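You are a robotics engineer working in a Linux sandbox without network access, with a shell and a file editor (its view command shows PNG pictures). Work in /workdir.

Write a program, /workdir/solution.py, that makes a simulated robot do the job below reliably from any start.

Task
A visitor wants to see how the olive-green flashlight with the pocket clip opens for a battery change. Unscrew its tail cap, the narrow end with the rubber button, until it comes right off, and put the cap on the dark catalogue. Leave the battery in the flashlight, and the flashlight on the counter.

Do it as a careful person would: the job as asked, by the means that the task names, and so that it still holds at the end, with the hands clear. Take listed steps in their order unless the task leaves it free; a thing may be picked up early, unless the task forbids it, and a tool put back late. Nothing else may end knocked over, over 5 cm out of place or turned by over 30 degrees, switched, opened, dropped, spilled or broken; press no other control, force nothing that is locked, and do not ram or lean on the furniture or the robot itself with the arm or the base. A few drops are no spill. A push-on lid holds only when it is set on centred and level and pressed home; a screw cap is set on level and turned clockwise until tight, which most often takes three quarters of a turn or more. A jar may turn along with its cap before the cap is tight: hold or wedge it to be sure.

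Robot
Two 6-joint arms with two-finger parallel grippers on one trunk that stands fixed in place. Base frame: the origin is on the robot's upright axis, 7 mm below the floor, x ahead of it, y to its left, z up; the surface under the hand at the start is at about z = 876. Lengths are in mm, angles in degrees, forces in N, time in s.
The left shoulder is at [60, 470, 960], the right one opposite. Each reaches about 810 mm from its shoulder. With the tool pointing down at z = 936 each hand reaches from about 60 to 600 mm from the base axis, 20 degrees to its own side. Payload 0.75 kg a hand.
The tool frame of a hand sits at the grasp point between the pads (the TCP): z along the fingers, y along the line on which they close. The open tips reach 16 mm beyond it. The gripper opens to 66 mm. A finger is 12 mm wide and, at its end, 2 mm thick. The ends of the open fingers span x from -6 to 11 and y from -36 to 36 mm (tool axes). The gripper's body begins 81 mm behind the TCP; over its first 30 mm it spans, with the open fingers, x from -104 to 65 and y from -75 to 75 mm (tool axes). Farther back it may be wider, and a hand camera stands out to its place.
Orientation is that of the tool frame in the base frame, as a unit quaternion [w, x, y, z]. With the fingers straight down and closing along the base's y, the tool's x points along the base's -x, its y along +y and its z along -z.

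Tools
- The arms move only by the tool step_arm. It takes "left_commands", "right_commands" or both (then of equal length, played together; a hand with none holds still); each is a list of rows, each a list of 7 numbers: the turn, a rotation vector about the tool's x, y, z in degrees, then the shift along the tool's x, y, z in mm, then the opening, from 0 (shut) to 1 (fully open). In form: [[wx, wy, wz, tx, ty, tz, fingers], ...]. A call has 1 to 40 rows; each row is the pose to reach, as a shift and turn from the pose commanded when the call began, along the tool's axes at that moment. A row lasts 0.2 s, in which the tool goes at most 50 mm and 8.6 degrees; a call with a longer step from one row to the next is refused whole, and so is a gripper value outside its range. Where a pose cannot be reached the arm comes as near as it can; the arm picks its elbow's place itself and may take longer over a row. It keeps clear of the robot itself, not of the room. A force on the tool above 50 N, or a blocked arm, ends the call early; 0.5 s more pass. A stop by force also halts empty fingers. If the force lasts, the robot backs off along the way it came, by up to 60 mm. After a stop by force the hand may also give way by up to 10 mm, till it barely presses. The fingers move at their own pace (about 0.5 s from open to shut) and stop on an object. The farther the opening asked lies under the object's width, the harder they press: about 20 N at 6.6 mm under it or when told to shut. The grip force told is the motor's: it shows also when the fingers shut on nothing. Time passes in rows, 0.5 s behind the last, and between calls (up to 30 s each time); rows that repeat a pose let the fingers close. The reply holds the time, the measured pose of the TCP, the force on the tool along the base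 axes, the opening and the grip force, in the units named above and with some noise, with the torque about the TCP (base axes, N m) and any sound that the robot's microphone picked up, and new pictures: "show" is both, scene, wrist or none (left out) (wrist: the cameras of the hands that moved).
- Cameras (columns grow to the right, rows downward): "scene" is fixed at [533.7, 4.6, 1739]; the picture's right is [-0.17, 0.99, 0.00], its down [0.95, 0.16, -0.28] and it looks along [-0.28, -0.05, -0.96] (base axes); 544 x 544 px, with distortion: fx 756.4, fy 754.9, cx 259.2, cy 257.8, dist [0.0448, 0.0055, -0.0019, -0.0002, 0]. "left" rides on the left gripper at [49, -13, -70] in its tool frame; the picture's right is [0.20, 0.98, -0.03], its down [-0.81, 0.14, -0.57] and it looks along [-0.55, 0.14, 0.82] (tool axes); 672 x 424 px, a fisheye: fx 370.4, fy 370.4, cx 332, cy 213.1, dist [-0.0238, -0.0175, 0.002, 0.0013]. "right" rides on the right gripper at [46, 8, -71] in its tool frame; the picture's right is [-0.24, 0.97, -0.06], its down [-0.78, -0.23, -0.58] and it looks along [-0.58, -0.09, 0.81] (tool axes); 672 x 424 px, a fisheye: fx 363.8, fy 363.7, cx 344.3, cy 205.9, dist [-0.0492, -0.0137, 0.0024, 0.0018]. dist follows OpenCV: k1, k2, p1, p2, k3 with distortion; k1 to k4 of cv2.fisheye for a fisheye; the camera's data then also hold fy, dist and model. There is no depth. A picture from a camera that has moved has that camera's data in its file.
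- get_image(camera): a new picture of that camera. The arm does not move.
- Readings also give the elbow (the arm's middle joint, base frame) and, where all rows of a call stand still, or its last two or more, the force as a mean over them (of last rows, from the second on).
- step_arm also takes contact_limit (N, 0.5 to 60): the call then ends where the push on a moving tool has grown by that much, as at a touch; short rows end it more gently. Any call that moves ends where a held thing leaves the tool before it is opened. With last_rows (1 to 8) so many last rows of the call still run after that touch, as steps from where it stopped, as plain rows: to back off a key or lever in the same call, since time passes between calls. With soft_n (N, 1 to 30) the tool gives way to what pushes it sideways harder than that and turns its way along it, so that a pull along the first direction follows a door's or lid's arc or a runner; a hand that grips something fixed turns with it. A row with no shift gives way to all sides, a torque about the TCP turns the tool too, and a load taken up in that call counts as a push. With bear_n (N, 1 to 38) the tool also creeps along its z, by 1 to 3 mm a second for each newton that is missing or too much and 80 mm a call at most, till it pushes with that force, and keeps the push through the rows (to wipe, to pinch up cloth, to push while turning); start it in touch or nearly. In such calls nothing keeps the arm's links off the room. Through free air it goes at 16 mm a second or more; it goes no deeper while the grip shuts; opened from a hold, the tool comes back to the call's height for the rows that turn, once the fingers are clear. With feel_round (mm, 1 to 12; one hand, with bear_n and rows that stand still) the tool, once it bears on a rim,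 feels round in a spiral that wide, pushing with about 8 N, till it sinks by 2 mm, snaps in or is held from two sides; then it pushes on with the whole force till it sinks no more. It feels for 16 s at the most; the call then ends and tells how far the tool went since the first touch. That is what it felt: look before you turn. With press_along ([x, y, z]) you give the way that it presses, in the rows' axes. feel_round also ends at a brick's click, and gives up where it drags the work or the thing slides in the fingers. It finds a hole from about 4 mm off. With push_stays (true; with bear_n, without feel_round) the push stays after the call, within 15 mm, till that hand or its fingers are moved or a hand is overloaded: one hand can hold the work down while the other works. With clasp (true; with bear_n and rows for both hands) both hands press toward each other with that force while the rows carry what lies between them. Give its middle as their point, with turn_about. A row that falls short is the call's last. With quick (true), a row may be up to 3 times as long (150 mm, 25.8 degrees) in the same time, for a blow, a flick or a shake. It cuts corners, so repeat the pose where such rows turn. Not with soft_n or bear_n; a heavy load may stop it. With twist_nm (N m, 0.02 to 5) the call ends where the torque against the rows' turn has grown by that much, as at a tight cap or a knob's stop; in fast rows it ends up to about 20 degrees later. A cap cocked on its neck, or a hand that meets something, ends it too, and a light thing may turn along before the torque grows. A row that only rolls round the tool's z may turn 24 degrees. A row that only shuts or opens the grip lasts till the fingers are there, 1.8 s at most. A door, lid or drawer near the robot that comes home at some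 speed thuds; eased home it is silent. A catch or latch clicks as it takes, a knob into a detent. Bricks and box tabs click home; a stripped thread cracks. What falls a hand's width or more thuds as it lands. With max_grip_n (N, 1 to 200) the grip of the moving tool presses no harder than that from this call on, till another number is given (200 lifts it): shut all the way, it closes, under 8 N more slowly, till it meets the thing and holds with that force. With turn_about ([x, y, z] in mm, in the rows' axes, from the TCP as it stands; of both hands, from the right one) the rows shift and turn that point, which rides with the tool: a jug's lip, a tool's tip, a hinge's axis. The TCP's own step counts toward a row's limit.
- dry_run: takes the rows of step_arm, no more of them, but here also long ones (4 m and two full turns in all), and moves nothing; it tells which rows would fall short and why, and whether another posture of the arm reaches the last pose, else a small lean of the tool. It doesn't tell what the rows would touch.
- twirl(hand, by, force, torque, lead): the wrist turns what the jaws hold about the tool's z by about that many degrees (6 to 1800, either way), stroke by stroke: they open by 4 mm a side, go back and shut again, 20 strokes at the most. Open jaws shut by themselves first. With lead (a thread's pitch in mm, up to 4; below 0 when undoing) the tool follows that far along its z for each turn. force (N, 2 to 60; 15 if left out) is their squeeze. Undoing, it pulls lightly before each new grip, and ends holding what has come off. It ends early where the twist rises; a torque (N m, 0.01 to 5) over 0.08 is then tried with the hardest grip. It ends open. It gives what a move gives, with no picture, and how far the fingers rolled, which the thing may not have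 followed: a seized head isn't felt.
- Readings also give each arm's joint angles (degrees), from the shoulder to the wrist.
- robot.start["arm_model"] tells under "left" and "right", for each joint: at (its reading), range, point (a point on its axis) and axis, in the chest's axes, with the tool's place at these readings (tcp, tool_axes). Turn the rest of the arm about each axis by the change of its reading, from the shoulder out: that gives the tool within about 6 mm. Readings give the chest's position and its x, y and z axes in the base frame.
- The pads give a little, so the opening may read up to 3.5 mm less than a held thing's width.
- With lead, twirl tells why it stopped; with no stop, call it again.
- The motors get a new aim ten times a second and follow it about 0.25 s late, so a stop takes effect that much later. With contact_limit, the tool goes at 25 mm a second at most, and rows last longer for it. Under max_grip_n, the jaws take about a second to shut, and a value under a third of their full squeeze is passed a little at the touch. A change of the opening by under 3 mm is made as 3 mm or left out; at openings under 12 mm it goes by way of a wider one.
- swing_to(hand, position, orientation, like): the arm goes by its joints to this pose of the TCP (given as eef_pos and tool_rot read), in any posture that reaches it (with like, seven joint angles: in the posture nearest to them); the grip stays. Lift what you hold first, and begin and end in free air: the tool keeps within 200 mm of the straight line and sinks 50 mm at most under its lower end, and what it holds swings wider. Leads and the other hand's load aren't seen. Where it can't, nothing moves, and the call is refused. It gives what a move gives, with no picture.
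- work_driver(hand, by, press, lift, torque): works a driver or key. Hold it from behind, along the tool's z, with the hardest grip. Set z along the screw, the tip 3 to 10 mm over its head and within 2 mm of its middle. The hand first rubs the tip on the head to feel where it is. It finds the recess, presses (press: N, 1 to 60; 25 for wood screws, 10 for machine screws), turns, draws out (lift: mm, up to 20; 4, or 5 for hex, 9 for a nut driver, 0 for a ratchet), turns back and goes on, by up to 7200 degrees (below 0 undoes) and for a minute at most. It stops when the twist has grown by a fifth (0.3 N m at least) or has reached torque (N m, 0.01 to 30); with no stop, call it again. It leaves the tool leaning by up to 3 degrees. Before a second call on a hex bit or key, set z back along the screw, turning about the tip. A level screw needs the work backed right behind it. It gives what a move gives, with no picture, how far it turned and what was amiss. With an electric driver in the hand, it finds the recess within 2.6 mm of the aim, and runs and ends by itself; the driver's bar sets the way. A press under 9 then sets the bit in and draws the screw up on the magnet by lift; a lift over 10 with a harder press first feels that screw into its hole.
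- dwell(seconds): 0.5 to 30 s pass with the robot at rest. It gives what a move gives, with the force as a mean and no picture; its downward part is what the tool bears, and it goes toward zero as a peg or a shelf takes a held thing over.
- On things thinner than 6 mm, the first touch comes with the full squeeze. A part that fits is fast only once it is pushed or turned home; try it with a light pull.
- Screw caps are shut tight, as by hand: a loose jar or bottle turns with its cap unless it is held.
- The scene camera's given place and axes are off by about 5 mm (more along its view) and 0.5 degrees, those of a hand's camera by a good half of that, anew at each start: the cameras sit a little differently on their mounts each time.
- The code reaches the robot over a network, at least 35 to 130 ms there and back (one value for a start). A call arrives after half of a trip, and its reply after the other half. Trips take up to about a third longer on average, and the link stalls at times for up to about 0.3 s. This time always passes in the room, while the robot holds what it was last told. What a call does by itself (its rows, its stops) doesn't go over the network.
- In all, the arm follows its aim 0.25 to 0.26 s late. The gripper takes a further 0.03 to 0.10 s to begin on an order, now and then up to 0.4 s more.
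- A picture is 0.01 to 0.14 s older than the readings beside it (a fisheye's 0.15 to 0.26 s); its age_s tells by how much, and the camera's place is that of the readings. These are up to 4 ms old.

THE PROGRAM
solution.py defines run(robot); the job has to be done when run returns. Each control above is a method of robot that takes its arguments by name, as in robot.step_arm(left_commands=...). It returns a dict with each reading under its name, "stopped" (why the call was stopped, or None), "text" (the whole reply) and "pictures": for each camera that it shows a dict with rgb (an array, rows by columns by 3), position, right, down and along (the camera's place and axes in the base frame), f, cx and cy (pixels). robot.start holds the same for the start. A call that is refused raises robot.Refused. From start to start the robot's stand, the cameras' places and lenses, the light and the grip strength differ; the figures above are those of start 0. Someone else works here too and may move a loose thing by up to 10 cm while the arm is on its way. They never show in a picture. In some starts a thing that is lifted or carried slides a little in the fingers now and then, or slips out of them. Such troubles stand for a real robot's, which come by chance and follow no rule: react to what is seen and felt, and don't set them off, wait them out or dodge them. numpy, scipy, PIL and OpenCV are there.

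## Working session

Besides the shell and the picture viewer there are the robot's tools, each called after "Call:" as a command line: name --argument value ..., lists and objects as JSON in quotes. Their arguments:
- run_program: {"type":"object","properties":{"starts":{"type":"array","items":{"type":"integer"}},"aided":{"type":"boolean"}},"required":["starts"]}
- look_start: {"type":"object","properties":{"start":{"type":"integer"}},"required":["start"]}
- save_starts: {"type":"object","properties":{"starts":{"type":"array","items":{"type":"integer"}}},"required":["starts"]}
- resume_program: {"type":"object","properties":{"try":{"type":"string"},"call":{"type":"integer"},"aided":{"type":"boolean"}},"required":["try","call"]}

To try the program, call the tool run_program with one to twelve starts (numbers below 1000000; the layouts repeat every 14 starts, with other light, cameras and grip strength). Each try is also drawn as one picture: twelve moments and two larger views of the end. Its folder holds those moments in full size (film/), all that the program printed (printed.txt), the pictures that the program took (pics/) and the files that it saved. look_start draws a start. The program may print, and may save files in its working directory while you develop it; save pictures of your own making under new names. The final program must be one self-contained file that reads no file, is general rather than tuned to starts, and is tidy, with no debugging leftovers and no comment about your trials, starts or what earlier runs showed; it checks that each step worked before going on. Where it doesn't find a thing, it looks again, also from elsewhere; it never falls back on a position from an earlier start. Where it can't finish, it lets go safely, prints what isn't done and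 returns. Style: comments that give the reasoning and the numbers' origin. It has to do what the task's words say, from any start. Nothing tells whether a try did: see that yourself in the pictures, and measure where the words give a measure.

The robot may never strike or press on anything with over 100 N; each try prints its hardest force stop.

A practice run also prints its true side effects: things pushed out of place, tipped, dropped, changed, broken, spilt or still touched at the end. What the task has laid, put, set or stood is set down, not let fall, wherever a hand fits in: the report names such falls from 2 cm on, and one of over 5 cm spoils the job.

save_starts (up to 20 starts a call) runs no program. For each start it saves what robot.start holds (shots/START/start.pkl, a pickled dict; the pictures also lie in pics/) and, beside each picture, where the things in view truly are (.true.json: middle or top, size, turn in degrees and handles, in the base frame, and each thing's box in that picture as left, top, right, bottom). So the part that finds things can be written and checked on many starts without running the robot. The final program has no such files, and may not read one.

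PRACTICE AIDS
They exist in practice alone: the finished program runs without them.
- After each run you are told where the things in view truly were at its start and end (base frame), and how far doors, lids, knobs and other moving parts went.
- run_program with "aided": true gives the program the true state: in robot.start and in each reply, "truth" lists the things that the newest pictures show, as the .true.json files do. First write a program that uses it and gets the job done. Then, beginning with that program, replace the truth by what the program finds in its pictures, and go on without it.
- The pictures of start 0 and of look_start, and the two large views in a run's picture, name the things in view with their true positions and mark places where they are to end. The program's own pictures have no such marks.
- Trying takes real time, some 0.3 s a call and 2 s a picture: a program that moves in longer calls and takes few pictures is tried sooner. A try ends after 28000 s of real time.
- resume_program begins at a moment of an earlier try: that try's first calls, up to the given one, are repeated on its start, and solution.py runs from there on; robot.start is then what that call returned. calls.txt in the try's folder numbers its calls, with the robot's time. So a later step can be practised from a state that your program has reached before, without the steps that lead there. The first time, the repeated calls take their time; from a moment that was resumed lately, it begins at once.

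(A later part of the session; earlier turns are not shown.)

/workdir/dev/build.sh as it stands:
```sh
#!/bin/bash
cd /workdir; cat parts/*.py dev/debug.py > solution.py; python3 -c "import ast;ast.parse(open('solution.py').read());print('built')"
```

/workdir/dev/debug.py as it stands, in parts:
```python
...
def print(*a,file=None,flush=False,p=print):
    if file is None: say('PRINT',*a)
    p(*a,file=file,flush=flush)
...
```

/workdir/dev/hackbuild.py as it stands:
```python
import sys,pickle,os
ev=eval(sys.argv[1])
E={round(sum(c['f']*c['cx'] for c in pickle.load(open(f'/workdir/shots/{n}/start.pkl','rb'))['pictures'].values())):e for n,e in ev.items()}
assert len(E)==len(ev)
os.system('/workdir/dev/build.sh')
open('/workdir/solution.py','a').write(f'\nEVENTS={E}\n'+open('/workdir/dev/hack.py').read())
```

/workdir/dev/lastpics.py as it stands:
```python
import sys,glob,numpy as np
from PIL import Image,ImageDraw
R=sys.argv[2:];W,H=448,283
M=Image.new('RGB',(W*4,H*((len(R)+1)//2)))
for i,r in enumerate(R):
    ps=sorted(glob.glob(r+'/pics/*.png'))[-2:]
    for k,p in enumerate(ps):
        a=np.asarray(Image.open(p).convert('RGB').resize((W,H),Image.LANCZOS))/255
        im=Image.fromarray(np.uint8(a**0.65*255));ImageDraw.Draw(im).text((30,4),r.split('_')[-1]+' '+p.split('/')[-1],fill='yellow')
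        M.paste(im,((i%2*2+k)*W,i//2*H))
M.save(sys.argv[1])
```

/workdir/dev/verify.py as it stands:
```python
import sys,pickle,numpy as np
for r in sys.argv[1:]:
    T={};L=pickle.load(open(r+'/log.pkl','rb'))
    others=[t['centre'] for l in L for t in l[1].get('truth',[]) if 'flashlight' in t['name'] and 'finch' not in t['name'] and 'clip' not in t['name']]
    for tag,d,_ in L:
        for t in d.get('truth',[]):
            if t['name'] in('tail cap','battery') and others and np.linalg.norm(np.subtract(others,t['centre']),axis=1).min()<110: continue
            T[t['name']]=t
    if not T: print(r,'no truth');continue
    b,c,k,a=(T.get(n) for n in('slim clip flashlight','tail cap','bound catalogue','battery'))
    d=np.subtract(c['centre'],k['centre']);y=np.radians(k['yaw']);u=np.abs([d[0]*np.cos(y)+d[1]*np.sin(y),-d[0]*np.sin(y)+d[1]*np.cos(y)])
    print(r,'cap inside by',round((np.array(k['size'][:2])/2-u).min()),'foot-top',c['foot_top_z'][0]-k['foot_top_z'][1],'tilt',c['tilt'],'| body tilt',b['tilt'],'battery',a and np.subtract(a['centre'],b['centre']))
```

View /workdir/dev/m0.png

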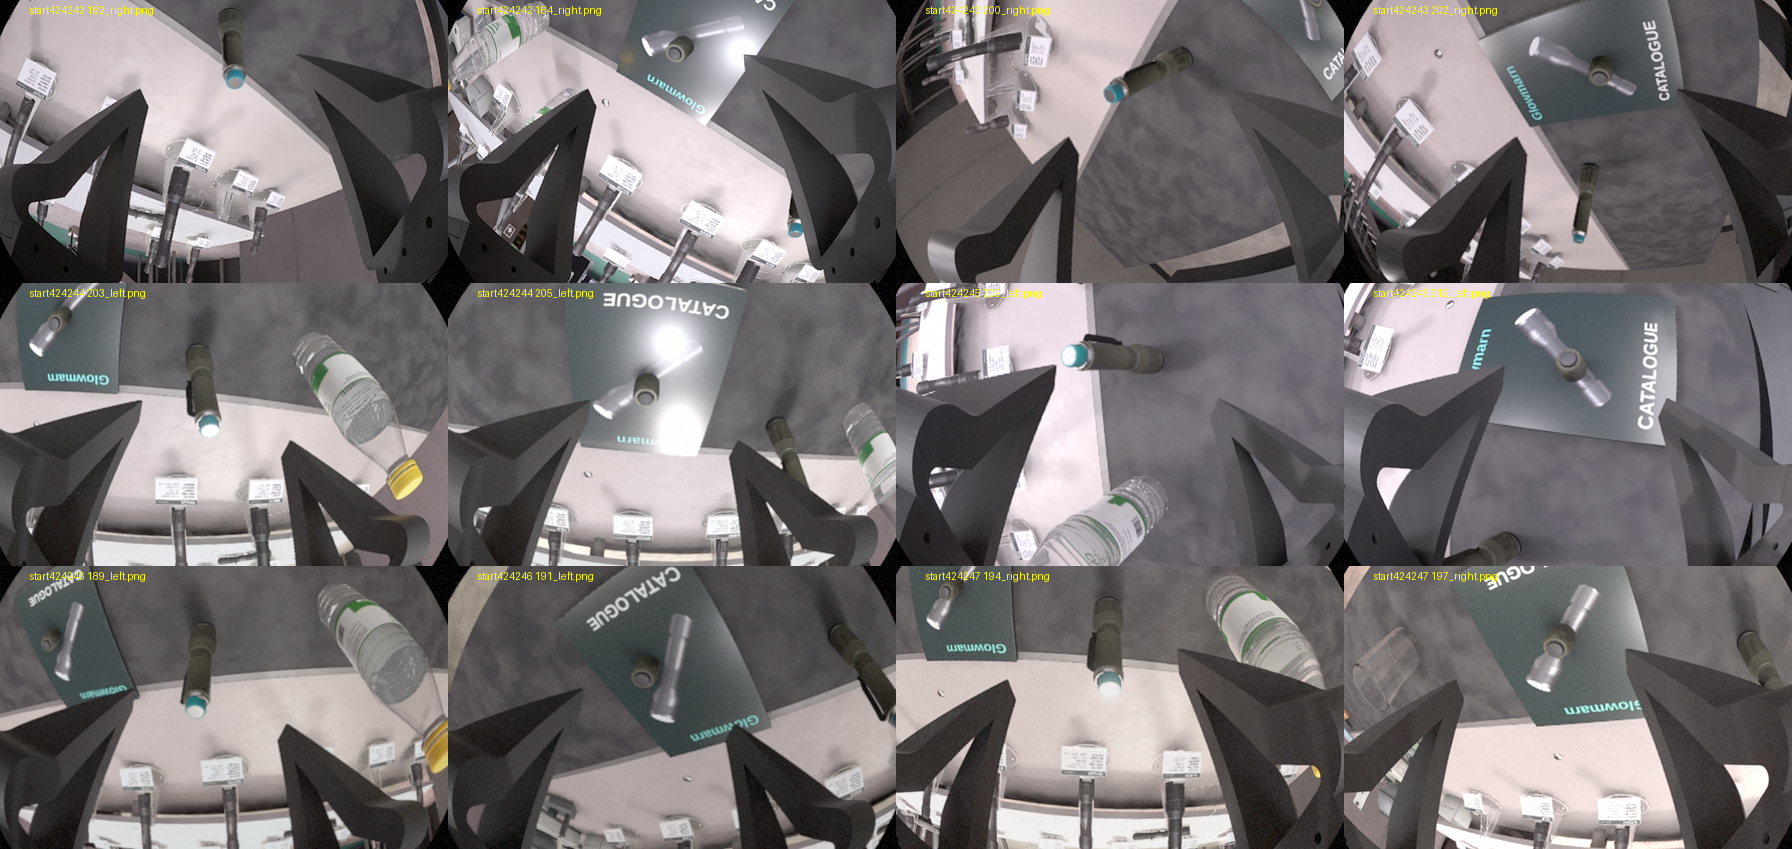

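View /workdir/dev/m1.png

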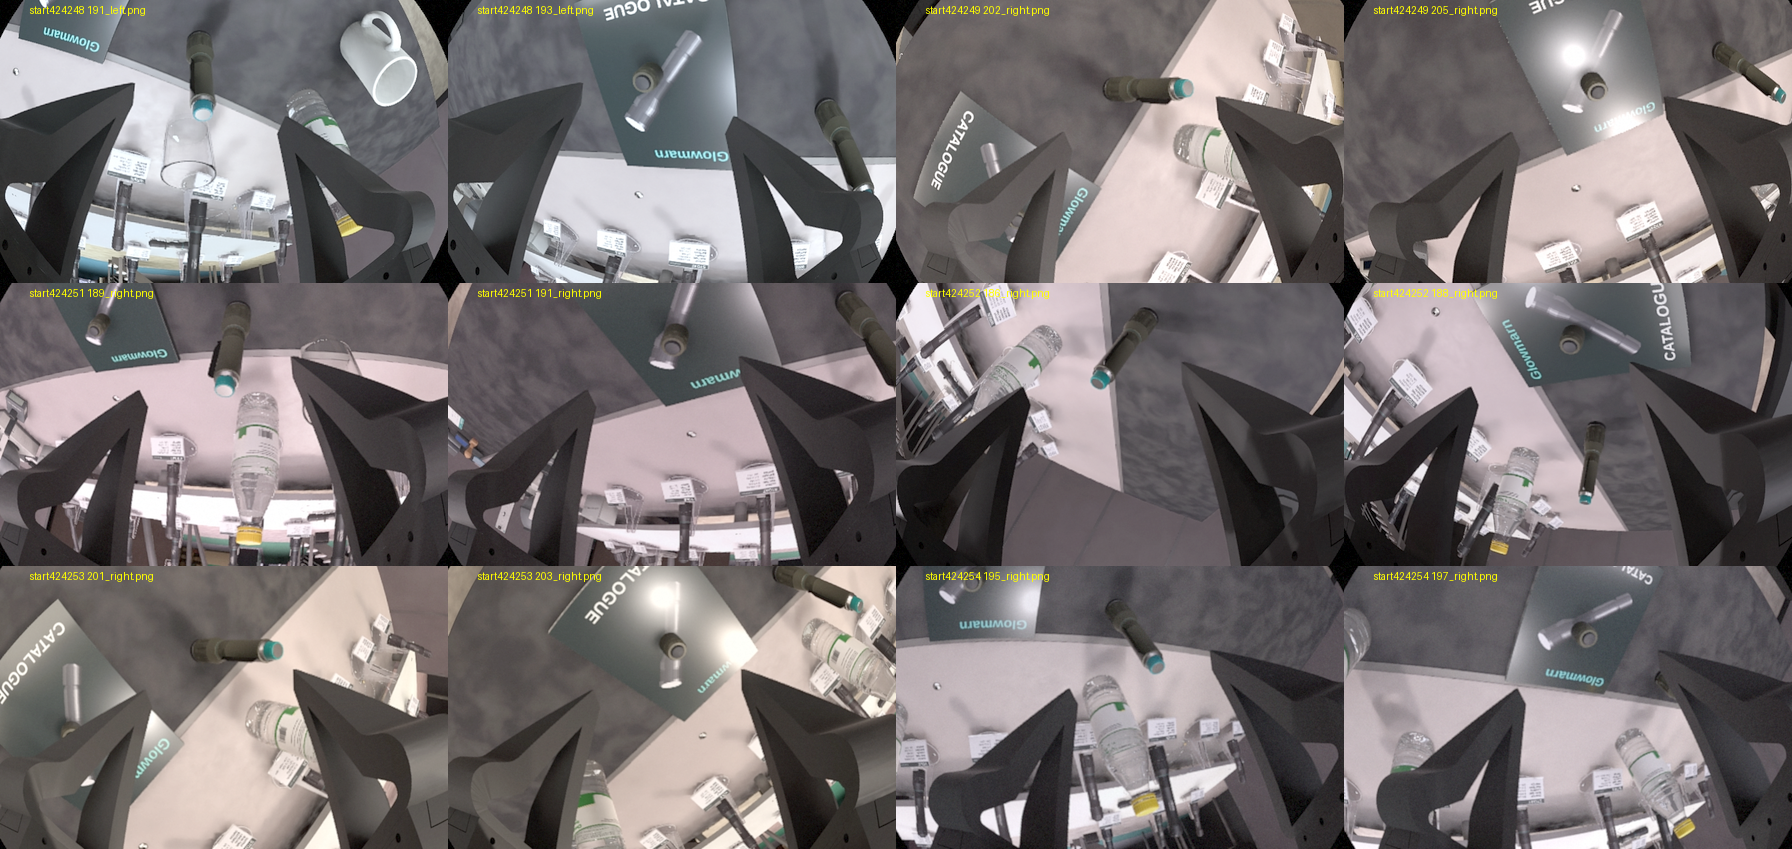

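```bash
cd /workdir && ls shots | tr '\n' ' ' && python dev/hackbuild.py "{38:('drop','pass_on',110,1),21:('drop','pass_on',90,1),12:('drop','stand',-80,1),9:('drop','pass_on',90,1)}" && tail -c 300 solution.py && grep -n "^EVENTS" solution.py
```

```text
0 1 10 1000 1001 1002 1003 1004 1005 1006 1007 1008 1009 1010 1011 1012 1013 11 12 13 14 15 16 17 18 19 2 20 22 25 28 29 3 30 31 32 34 35 36 37 38 39 4 40 41 47 5 50000 50001 50002 50003 50004 50005 6 61 7 75 8 89 9 Traceback (most recent call last):
  File "/workdir/dev/hackbuild.py", line 3, in <module>
    E={round(sum(c['f']*c['cx'] for c in pickle.load(open(f'/workdir/shots/{n}/start.pkl','rb'))['pictures'].values())):e for n,e in ev.items()}
                                                     ~~~~^^^^^^^^^^^^^^^^^^^^^^^^^^^^^^^^^^^^^^
FileNotFoundError: [Errno 2] No such file or directory: '/workdir/shots/21/start.pkl'
```

```bash
cd /workdir && python dev/hackbuild.py "{38:('drop','pass_on',110,1),35:('drop','pass_on',90,1),12:('drop','stand',-80,1),9:('drop','pass_on',90,1)}" && grep -n "^EVENTS" solution.py && python -c "import ast;ast.parse(open('solution.py').read());print('parses')"
```

```text
built
1928:EVENTS={437031: ('drop', 'pass_on', 110, 1), 448719: ('drop', 'pass_on', 90, 1), 453692: ('drop', 'stand', -80, 1), 365263: ('drop', 'pass_on', 90, 1)}
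parses
```

Call:
run_program --starts '[38,35,12,9]' --aided true

```text
start 38: the program ran to its end; ended at 434 s after 215 calls; force stops 0; side effects: none; picture: runs/038_start38/film.png
truly, at the start (base frame, mm): slim clip flashlight middle [498.0, 46.0, 925.0], turned -8.0 degrees; finch flashlight tail switch middle [498.0, 46.0, 1003.0], slid to -0.0 (shut 0.0, open 2.0); tail cap middle [498.0, 46.0, 990.0], turned -8.0 degrees; finch flashlight pocket clip middle [497.0, 34.0, 951.0], turned to -0.0 degrees (shut 0.0, open 6.0); bound catalogue middle [469.0, -130.0, 876.0], turned -86.0 degrees; lid middle [654.0, 127.0, 1065.0], turned 115.0 degrees; water bottle middle [654.0, 127.0, 970.0], turned 115.0 degrees; lid middle [655.0, -311.0, 1065.0], turned 60.0 degrees
truly, at the end (base frame, mm): slim clip flashlight middle [499.0, 45.0, 925.0], turned -127.0 degrees
truly, parts that move: finch flashlight tail switch slides from 0 (shut) to 2 (open) mm: -0 at the start, -0 to -0 on the way, -0 at the end; finch flashlight pocket clip turns from 0 (shut) to 6 (open) degrees: -0 at the start, -0 to -0 on the way, -0 at the end; wren flashlight tail switch slides from 0 (shut) to 2 (open) mm: -0 at the start, -0 to -0 on the way, -0 at the end; tester contact arm turns from 0 (shut) to 100 (open) degrees: -0 at the start, -0 to -0 on the way, -0 at the end; vole flashlight tail switch slides from 0 (shut) to 2 (open) mm: -0 at the start, -0 to -0 on the way, -0 at the end
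Mishap: the right hand has lost what it held.
Done.

start 35: the program ran to its end; ended at 380 s after 195 calls; force stops 0; side effects: none; picture: runs/038_start35/film.png
truly, at the start (base frame, mm): slim clip flashlight middle [520.0, 31.0, 914.0], turned 13.0 degrees; finch flashlight tail switch middle [520.0, 31.0, 993.0], slid to -0.0 (shut 0.0, open 2.0); tail cap middle [520.0, 31.0, 980.0], turned 13.0 degrees; finch flashlight pocket clip middle [523.0, 18.0, 941.0], turned to -0.0 degrees (shut 0.0, open 6.0); bound catalogue middle [483.0, -140.0, 865.0], turned -88.0 degrees; lid middle [662.0, 50.0, 1056.0], turned 71.0 degrees; water bottle middle [662.0, 50.0, 960.0], turned 71.0 degrees
truly, at the end (base frame, mm): slim clip flashlight middle [521.0, 35.0, 914.0], turned -10.0 degrees
truly, parts that move: finch flashlight tail switch slides from 0 (shut) to 2 (open) mm: -0 at the start, -0 to -0 on the way, -0 at the end; finch flashlight pocket clip turns from 0 (shut) to 6 (open) degrees: -0 at the start, -0 to -0 on the way, -0 at the end; wren flashlight tail switch slides from 0 (shut) to 2 (open) mm: -0 at the start, -0 to -0 on the way, -0 at the end; stoat flashlight tail switch slides from 0 (shut) to 2 (open) mm: -0 at the start, -0 to -0 on the way, -0 at the end; vole flashlight tail switch slides from 0 (shut) to 2 (open) mm: -0 at the start, -0 to -0 on the way, -0 at the end; heron flashlight tail switch slides from 0 (shut) to 2 (open) mm: -0 at the start, -0 to -0 on the way, -0 at the end
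Mishap: the right hand has lost what it held.
Done.

start 12: the program ran to its end; ended at 385 s after 202 calls; force stops 0; side effects: none; picture: runs/038_start12/film.png
truly, at the start (base frame, mm): slim clip flashlight middle [547.0, -66.0, 953.0], turned -23.0 degrees; finch flashlight tail switch middle [547.0, -66.0, 1034.0], slid to -0.0 (shut 0.0, open 2.0); bound catalogue middle [481.0, -227.0, 902.0], turned -96.0 degrees; tail cap middle [547.0, -66.0, 1021.0], turned -23.0 degrees; lid middle [508.0, -493.0, 1099.0], turned -63.0 degrees; water bottle middle [508.0, -493.0, 1000.0], turned -63.0 degrees; lid middle [685.0, -68.0, 1099.0], turned 80.0 degrees
truly, at the end (base frame, mm): slim clip flashlight middle [546.0, -68.0, 953.0], turned -14.0 degrees; lid middle [508.0, -493.0, 1099.0], turned -63.0 degrees
truly, parts that move: finch flashlight tail switch slides from 0 (shut) to 2 (open) mm: -0 at the start, -0 to -0 on the way, -0 at the end; finch flashlight pocket clip turns from 0 (shut) to 6 (open) degrees: -0 at the start, -0 to -0 on the way, -0 at the end; wren flashlight tail switch slides from 0 (shut) to 2 (open) mm: -0 at the start, -0 to -0 on the way, -0 at the end; kite flashlight pocket clip turns from 0 (shut) to 6 (open) degrees: -0 at the start, -0 to -0 on the way, -0 at the end; stoat flashlight tail switch slides from 0 (shut) to 2 (open) mm: -0 at the start, -0 to -0 on the way, -0 at the end
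Mishap: the right hand has lost what it held.
Done.

start 9: the program ran to its end; ended at 365 s after 196 calls; force stops 0; side effects: none; picture: runs/038_start9/film.png
truly, at the start (base frame, mm): slim clip flashlight middle [542.0, -502.0, 1056.0], turned -11.0 degrees; finch flashlight tail switch middle [542.0, -502.0, 1145.0], slid to -0.0 (shut 0.0, open 3.0); tail cap middle [542.0, -502.0, 1130.0], turned -11.0 degrees; tumbler middle [621.0, -396.0, 1043.0], turned -133.0 degrees
truly, at the end (base frame, mm): slim clip flashlight middle [541.0, -496.0, 1056.0], turned 1.0 degrees; battery middle [541.0, -497.0, 1096.0], turned 3.0 degrees; finch flashlight pocket clip middle [541.0, -511.0, 1086.0], turned to -0.0 degrees (shut 0.0, open 6.0); finch flashlight tail switch middle [488.0, -679.0, 1033.0], slid to -0.0 (shut 0.0, open 3.0); lid middle [717.0, -507.0, 1217.0], turned 118.0 degrees; tail cap middle [488.0, -679.0, 1018.0], turned 119.0 degrees; bound catalogue middle [480.0, -672.0, 1000.0], turned -96.0 degrees
truly, parts that move: finch flashlight tail switch slides from 0 (shut) to 3 (open) mm: -0 at the start, -0 to -0 on the way, -0 at the end; finch flashlight pocket clip turns from 0 (shut) to 6 (open) degrees: -0 at the start, -0 to -0 on the way, -0 at the end; wren flashlight tail switch slides from 0 (shut) to 3 (open) mm: -0 at the start, -0 to -0 on the way, -0 at the end; stoat flashlight tail switch slides from 0 (shut) to 3 (open) mm: -0 at the start, -0 to -0 on the way, -0 at the end
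Mishap: the right hand has lost what it held.
Done.
```

```bash
cd /workdir && python dev/verify.py runs/038_* && for d in runs/038_*; do echo "== $d"; grep -A14 "PRINT Mishap" $d/dbg.txt | grep -E "notice" | head -2 | cut -c1-140; done; cat parts/*.py > solution.py && md5sum solution.py dev/good4.py
```

```text
runs/038_start12 cap inside by 63 foot-top 0.0 tilt 0 | body tilt 0 battery [ 0.  0. 37.]
runs/038_start35 cap inside by 50 foot-top 0.0 tilt 0 | body tilt 0 battery [ 1.  0. 36.]
runs/038_start38 cap inside by 51 foot-top 0.0 tilt 0 | body tilt 0 battery [ 0. -1. 35.]
runs/038_start9 cap inside by 76 foot-top 0.0 tilt 0 | body tilt 0 battery [ 0. -1. 40.]
== runs/038_start12
[155 313s]   notice flashlight True [547 -70 960] [0 0 1]
[157 317s]   notice cap True [514 -230 916] [0 0 1]
== runs/038_start35
[60 102s]   notice flashlight True [578 40 865] [0.9 0.4 -0.1]
[62 106s]   notice flashlight True [575 42 869] [0.9 0.4 0]
== runs/038_start38
[55 102s]   notice flashlight True [447 91 877] [-0.4 0.9 -0.1]
[57 108s]   notice flashlight True [445 97 879] [-0.4 0.9 0]
== runs/038_start9
[58 100s]   notice flashlight True [543 -478 1069] [0 0 1]
0d0b4bcecc6713a84624495c4282976c  solution.py
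0d0b4bcecc6713a84624495c4282976c  dev/good4.py
```

Call:
run_program --starts '[424250,424255]' --aided false

```text
start 424250: the program ran to its end; ended at 326 s after 166 calls; force stops 0; side effects: none; picture: runs/039_start424250/film.png
truly, at the start (base frame, mm): slim clip flashlight middle [155.0, -844.0, 1045.0], turned -101.0 degrees; finch flashlight tail switch middle [155.0, -844.0, 1133.0], slid to -0.0 (shut 0.0, open 3.0); tail cap middle [155.0, -844.0, 1118.0], turned -101.0 degrees; finch flashlight pocket clip middle [141.0, -842.0, 1075.0], turned to -0.0 degrees (shut 0.0, open 6.0); bound catalogue middle [-43.0, -812.0, 989.0], turned -176.0 degrees; tumbler middle [234.0, -666.0, 1032.0], turned 144.0 degrees; spec card middle [159.0, -1094.0, 1023.0], turned -173.0 degrees; spec card middle [-25.0, -1125.0, 1023.0], turned -172.0 degrees
truly, at the end (base frame, mm): slim clip flashlight middle [158.0, -843.0, 1045.0], turned -98.0 degrees; tumbler middle [234.0, -666.0, 1032.0], turned 144.0 degrees; battery middle [157.0, -842.0, 1085.0], turned -98.0 degrees; finch flashlight pocket clip middle [144.0, -841.0, 1075.0], turned to -0.0 degrees (shut 0.0, open 6.0)
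truly, parts that move: finch flashlight tail switch slides from 0 (shut) to 3 (open) mm: -0 at the start, -0 to -0 on the way, -0 at the end; finch flashlight pocket clip turns from 0 (shut) to 6 (open) degrees: -0 at the start, -0 to -0 on the way, -0 at the end; wren flashlight tail switch slides from 0 (shut) to 3 (open) mm: -0 at the start, -0 to -0 on the way, -0 at the end; flashlights drawer slides from 0 (shut) to 399 (open) mm: 0 at the start, 0 to 0 on the way, 0 at the end; stoat flashlight tail switch slides from 0 (shut) to 3 (open) mm: -0 at the start, -0 to -0 on the way, -0 at the end
Done.

start 424255: the program ran to its end; ended at 321 s after 163 calls; force stops 0; side effects: none; picture: runs/039_start424255/film.png
truly, at the start (base frame, mm): slim clip flashlight middle [544.0, -71.0, 933.0], turned -4.0 degrees; finch flashlight tail switch middle [544.0, -71.0, 1012.0], slid to -0.0 (shut 0.0, open 2.0); tail cap middle [544.0, -71.0, 999.0], turned -4.0 degrees; finch flashlight pocket clip middle [543.0, -84.0, 960.0], turned to -0.0 degrees (shut 0.0, open 6.0); bound catalogue middle [495.0, -227.0, 884.0], turned -95.0 degrees; lid middle [696.0, 61.0, 1075.0], turned 15.0 degrees
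truly, at the end (base frame, mm): slim clip flashlight middle [541.0, -73.0, 933.0], turned -8.0 degrees
truly, parts that move: finch flashlight tail switch slides from 0 (shut) to 2 (open) mm: -0 at the start, -0 to -0 on the way, -0 at the end; finch flashlight pocket clip turns from 0 (shut) to 6 (open) degrees: -0 at the start, -0 to -0 on the way, -0 at the end; wren flashlight tail switch slides from 0 (shut) to 2 (open) mm: -0 at the start, -0 to -0 on the way, -0 at the end
Done.
```

```bash
cd /workdir && cat runs/039_*/printed.txt && python dev/lastpics.py dev/m2.png runs/039_* && md5sum solution.py runs/039_*/solution.py runs/037_start424242/solution.py
```

```text
Done.
Done.
0d0b4bcecc6713a84624495c4282976c  solution.py
0d0b4bcecc6713a84624495c4282976c  runs/039_start424250/solution.py
0d0b4bcecc6713a84624495c4282976c  runs/039_start424255/solution.py
0d0b4bcecc6713a84624495c4282976c  runs/037_start424242/solution.py
```

View /workdir/dev/m2.png

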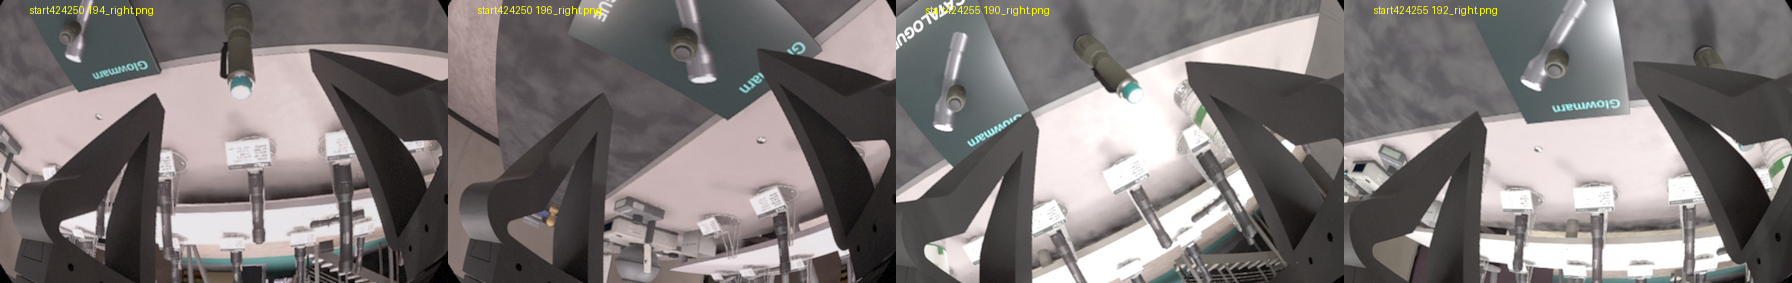

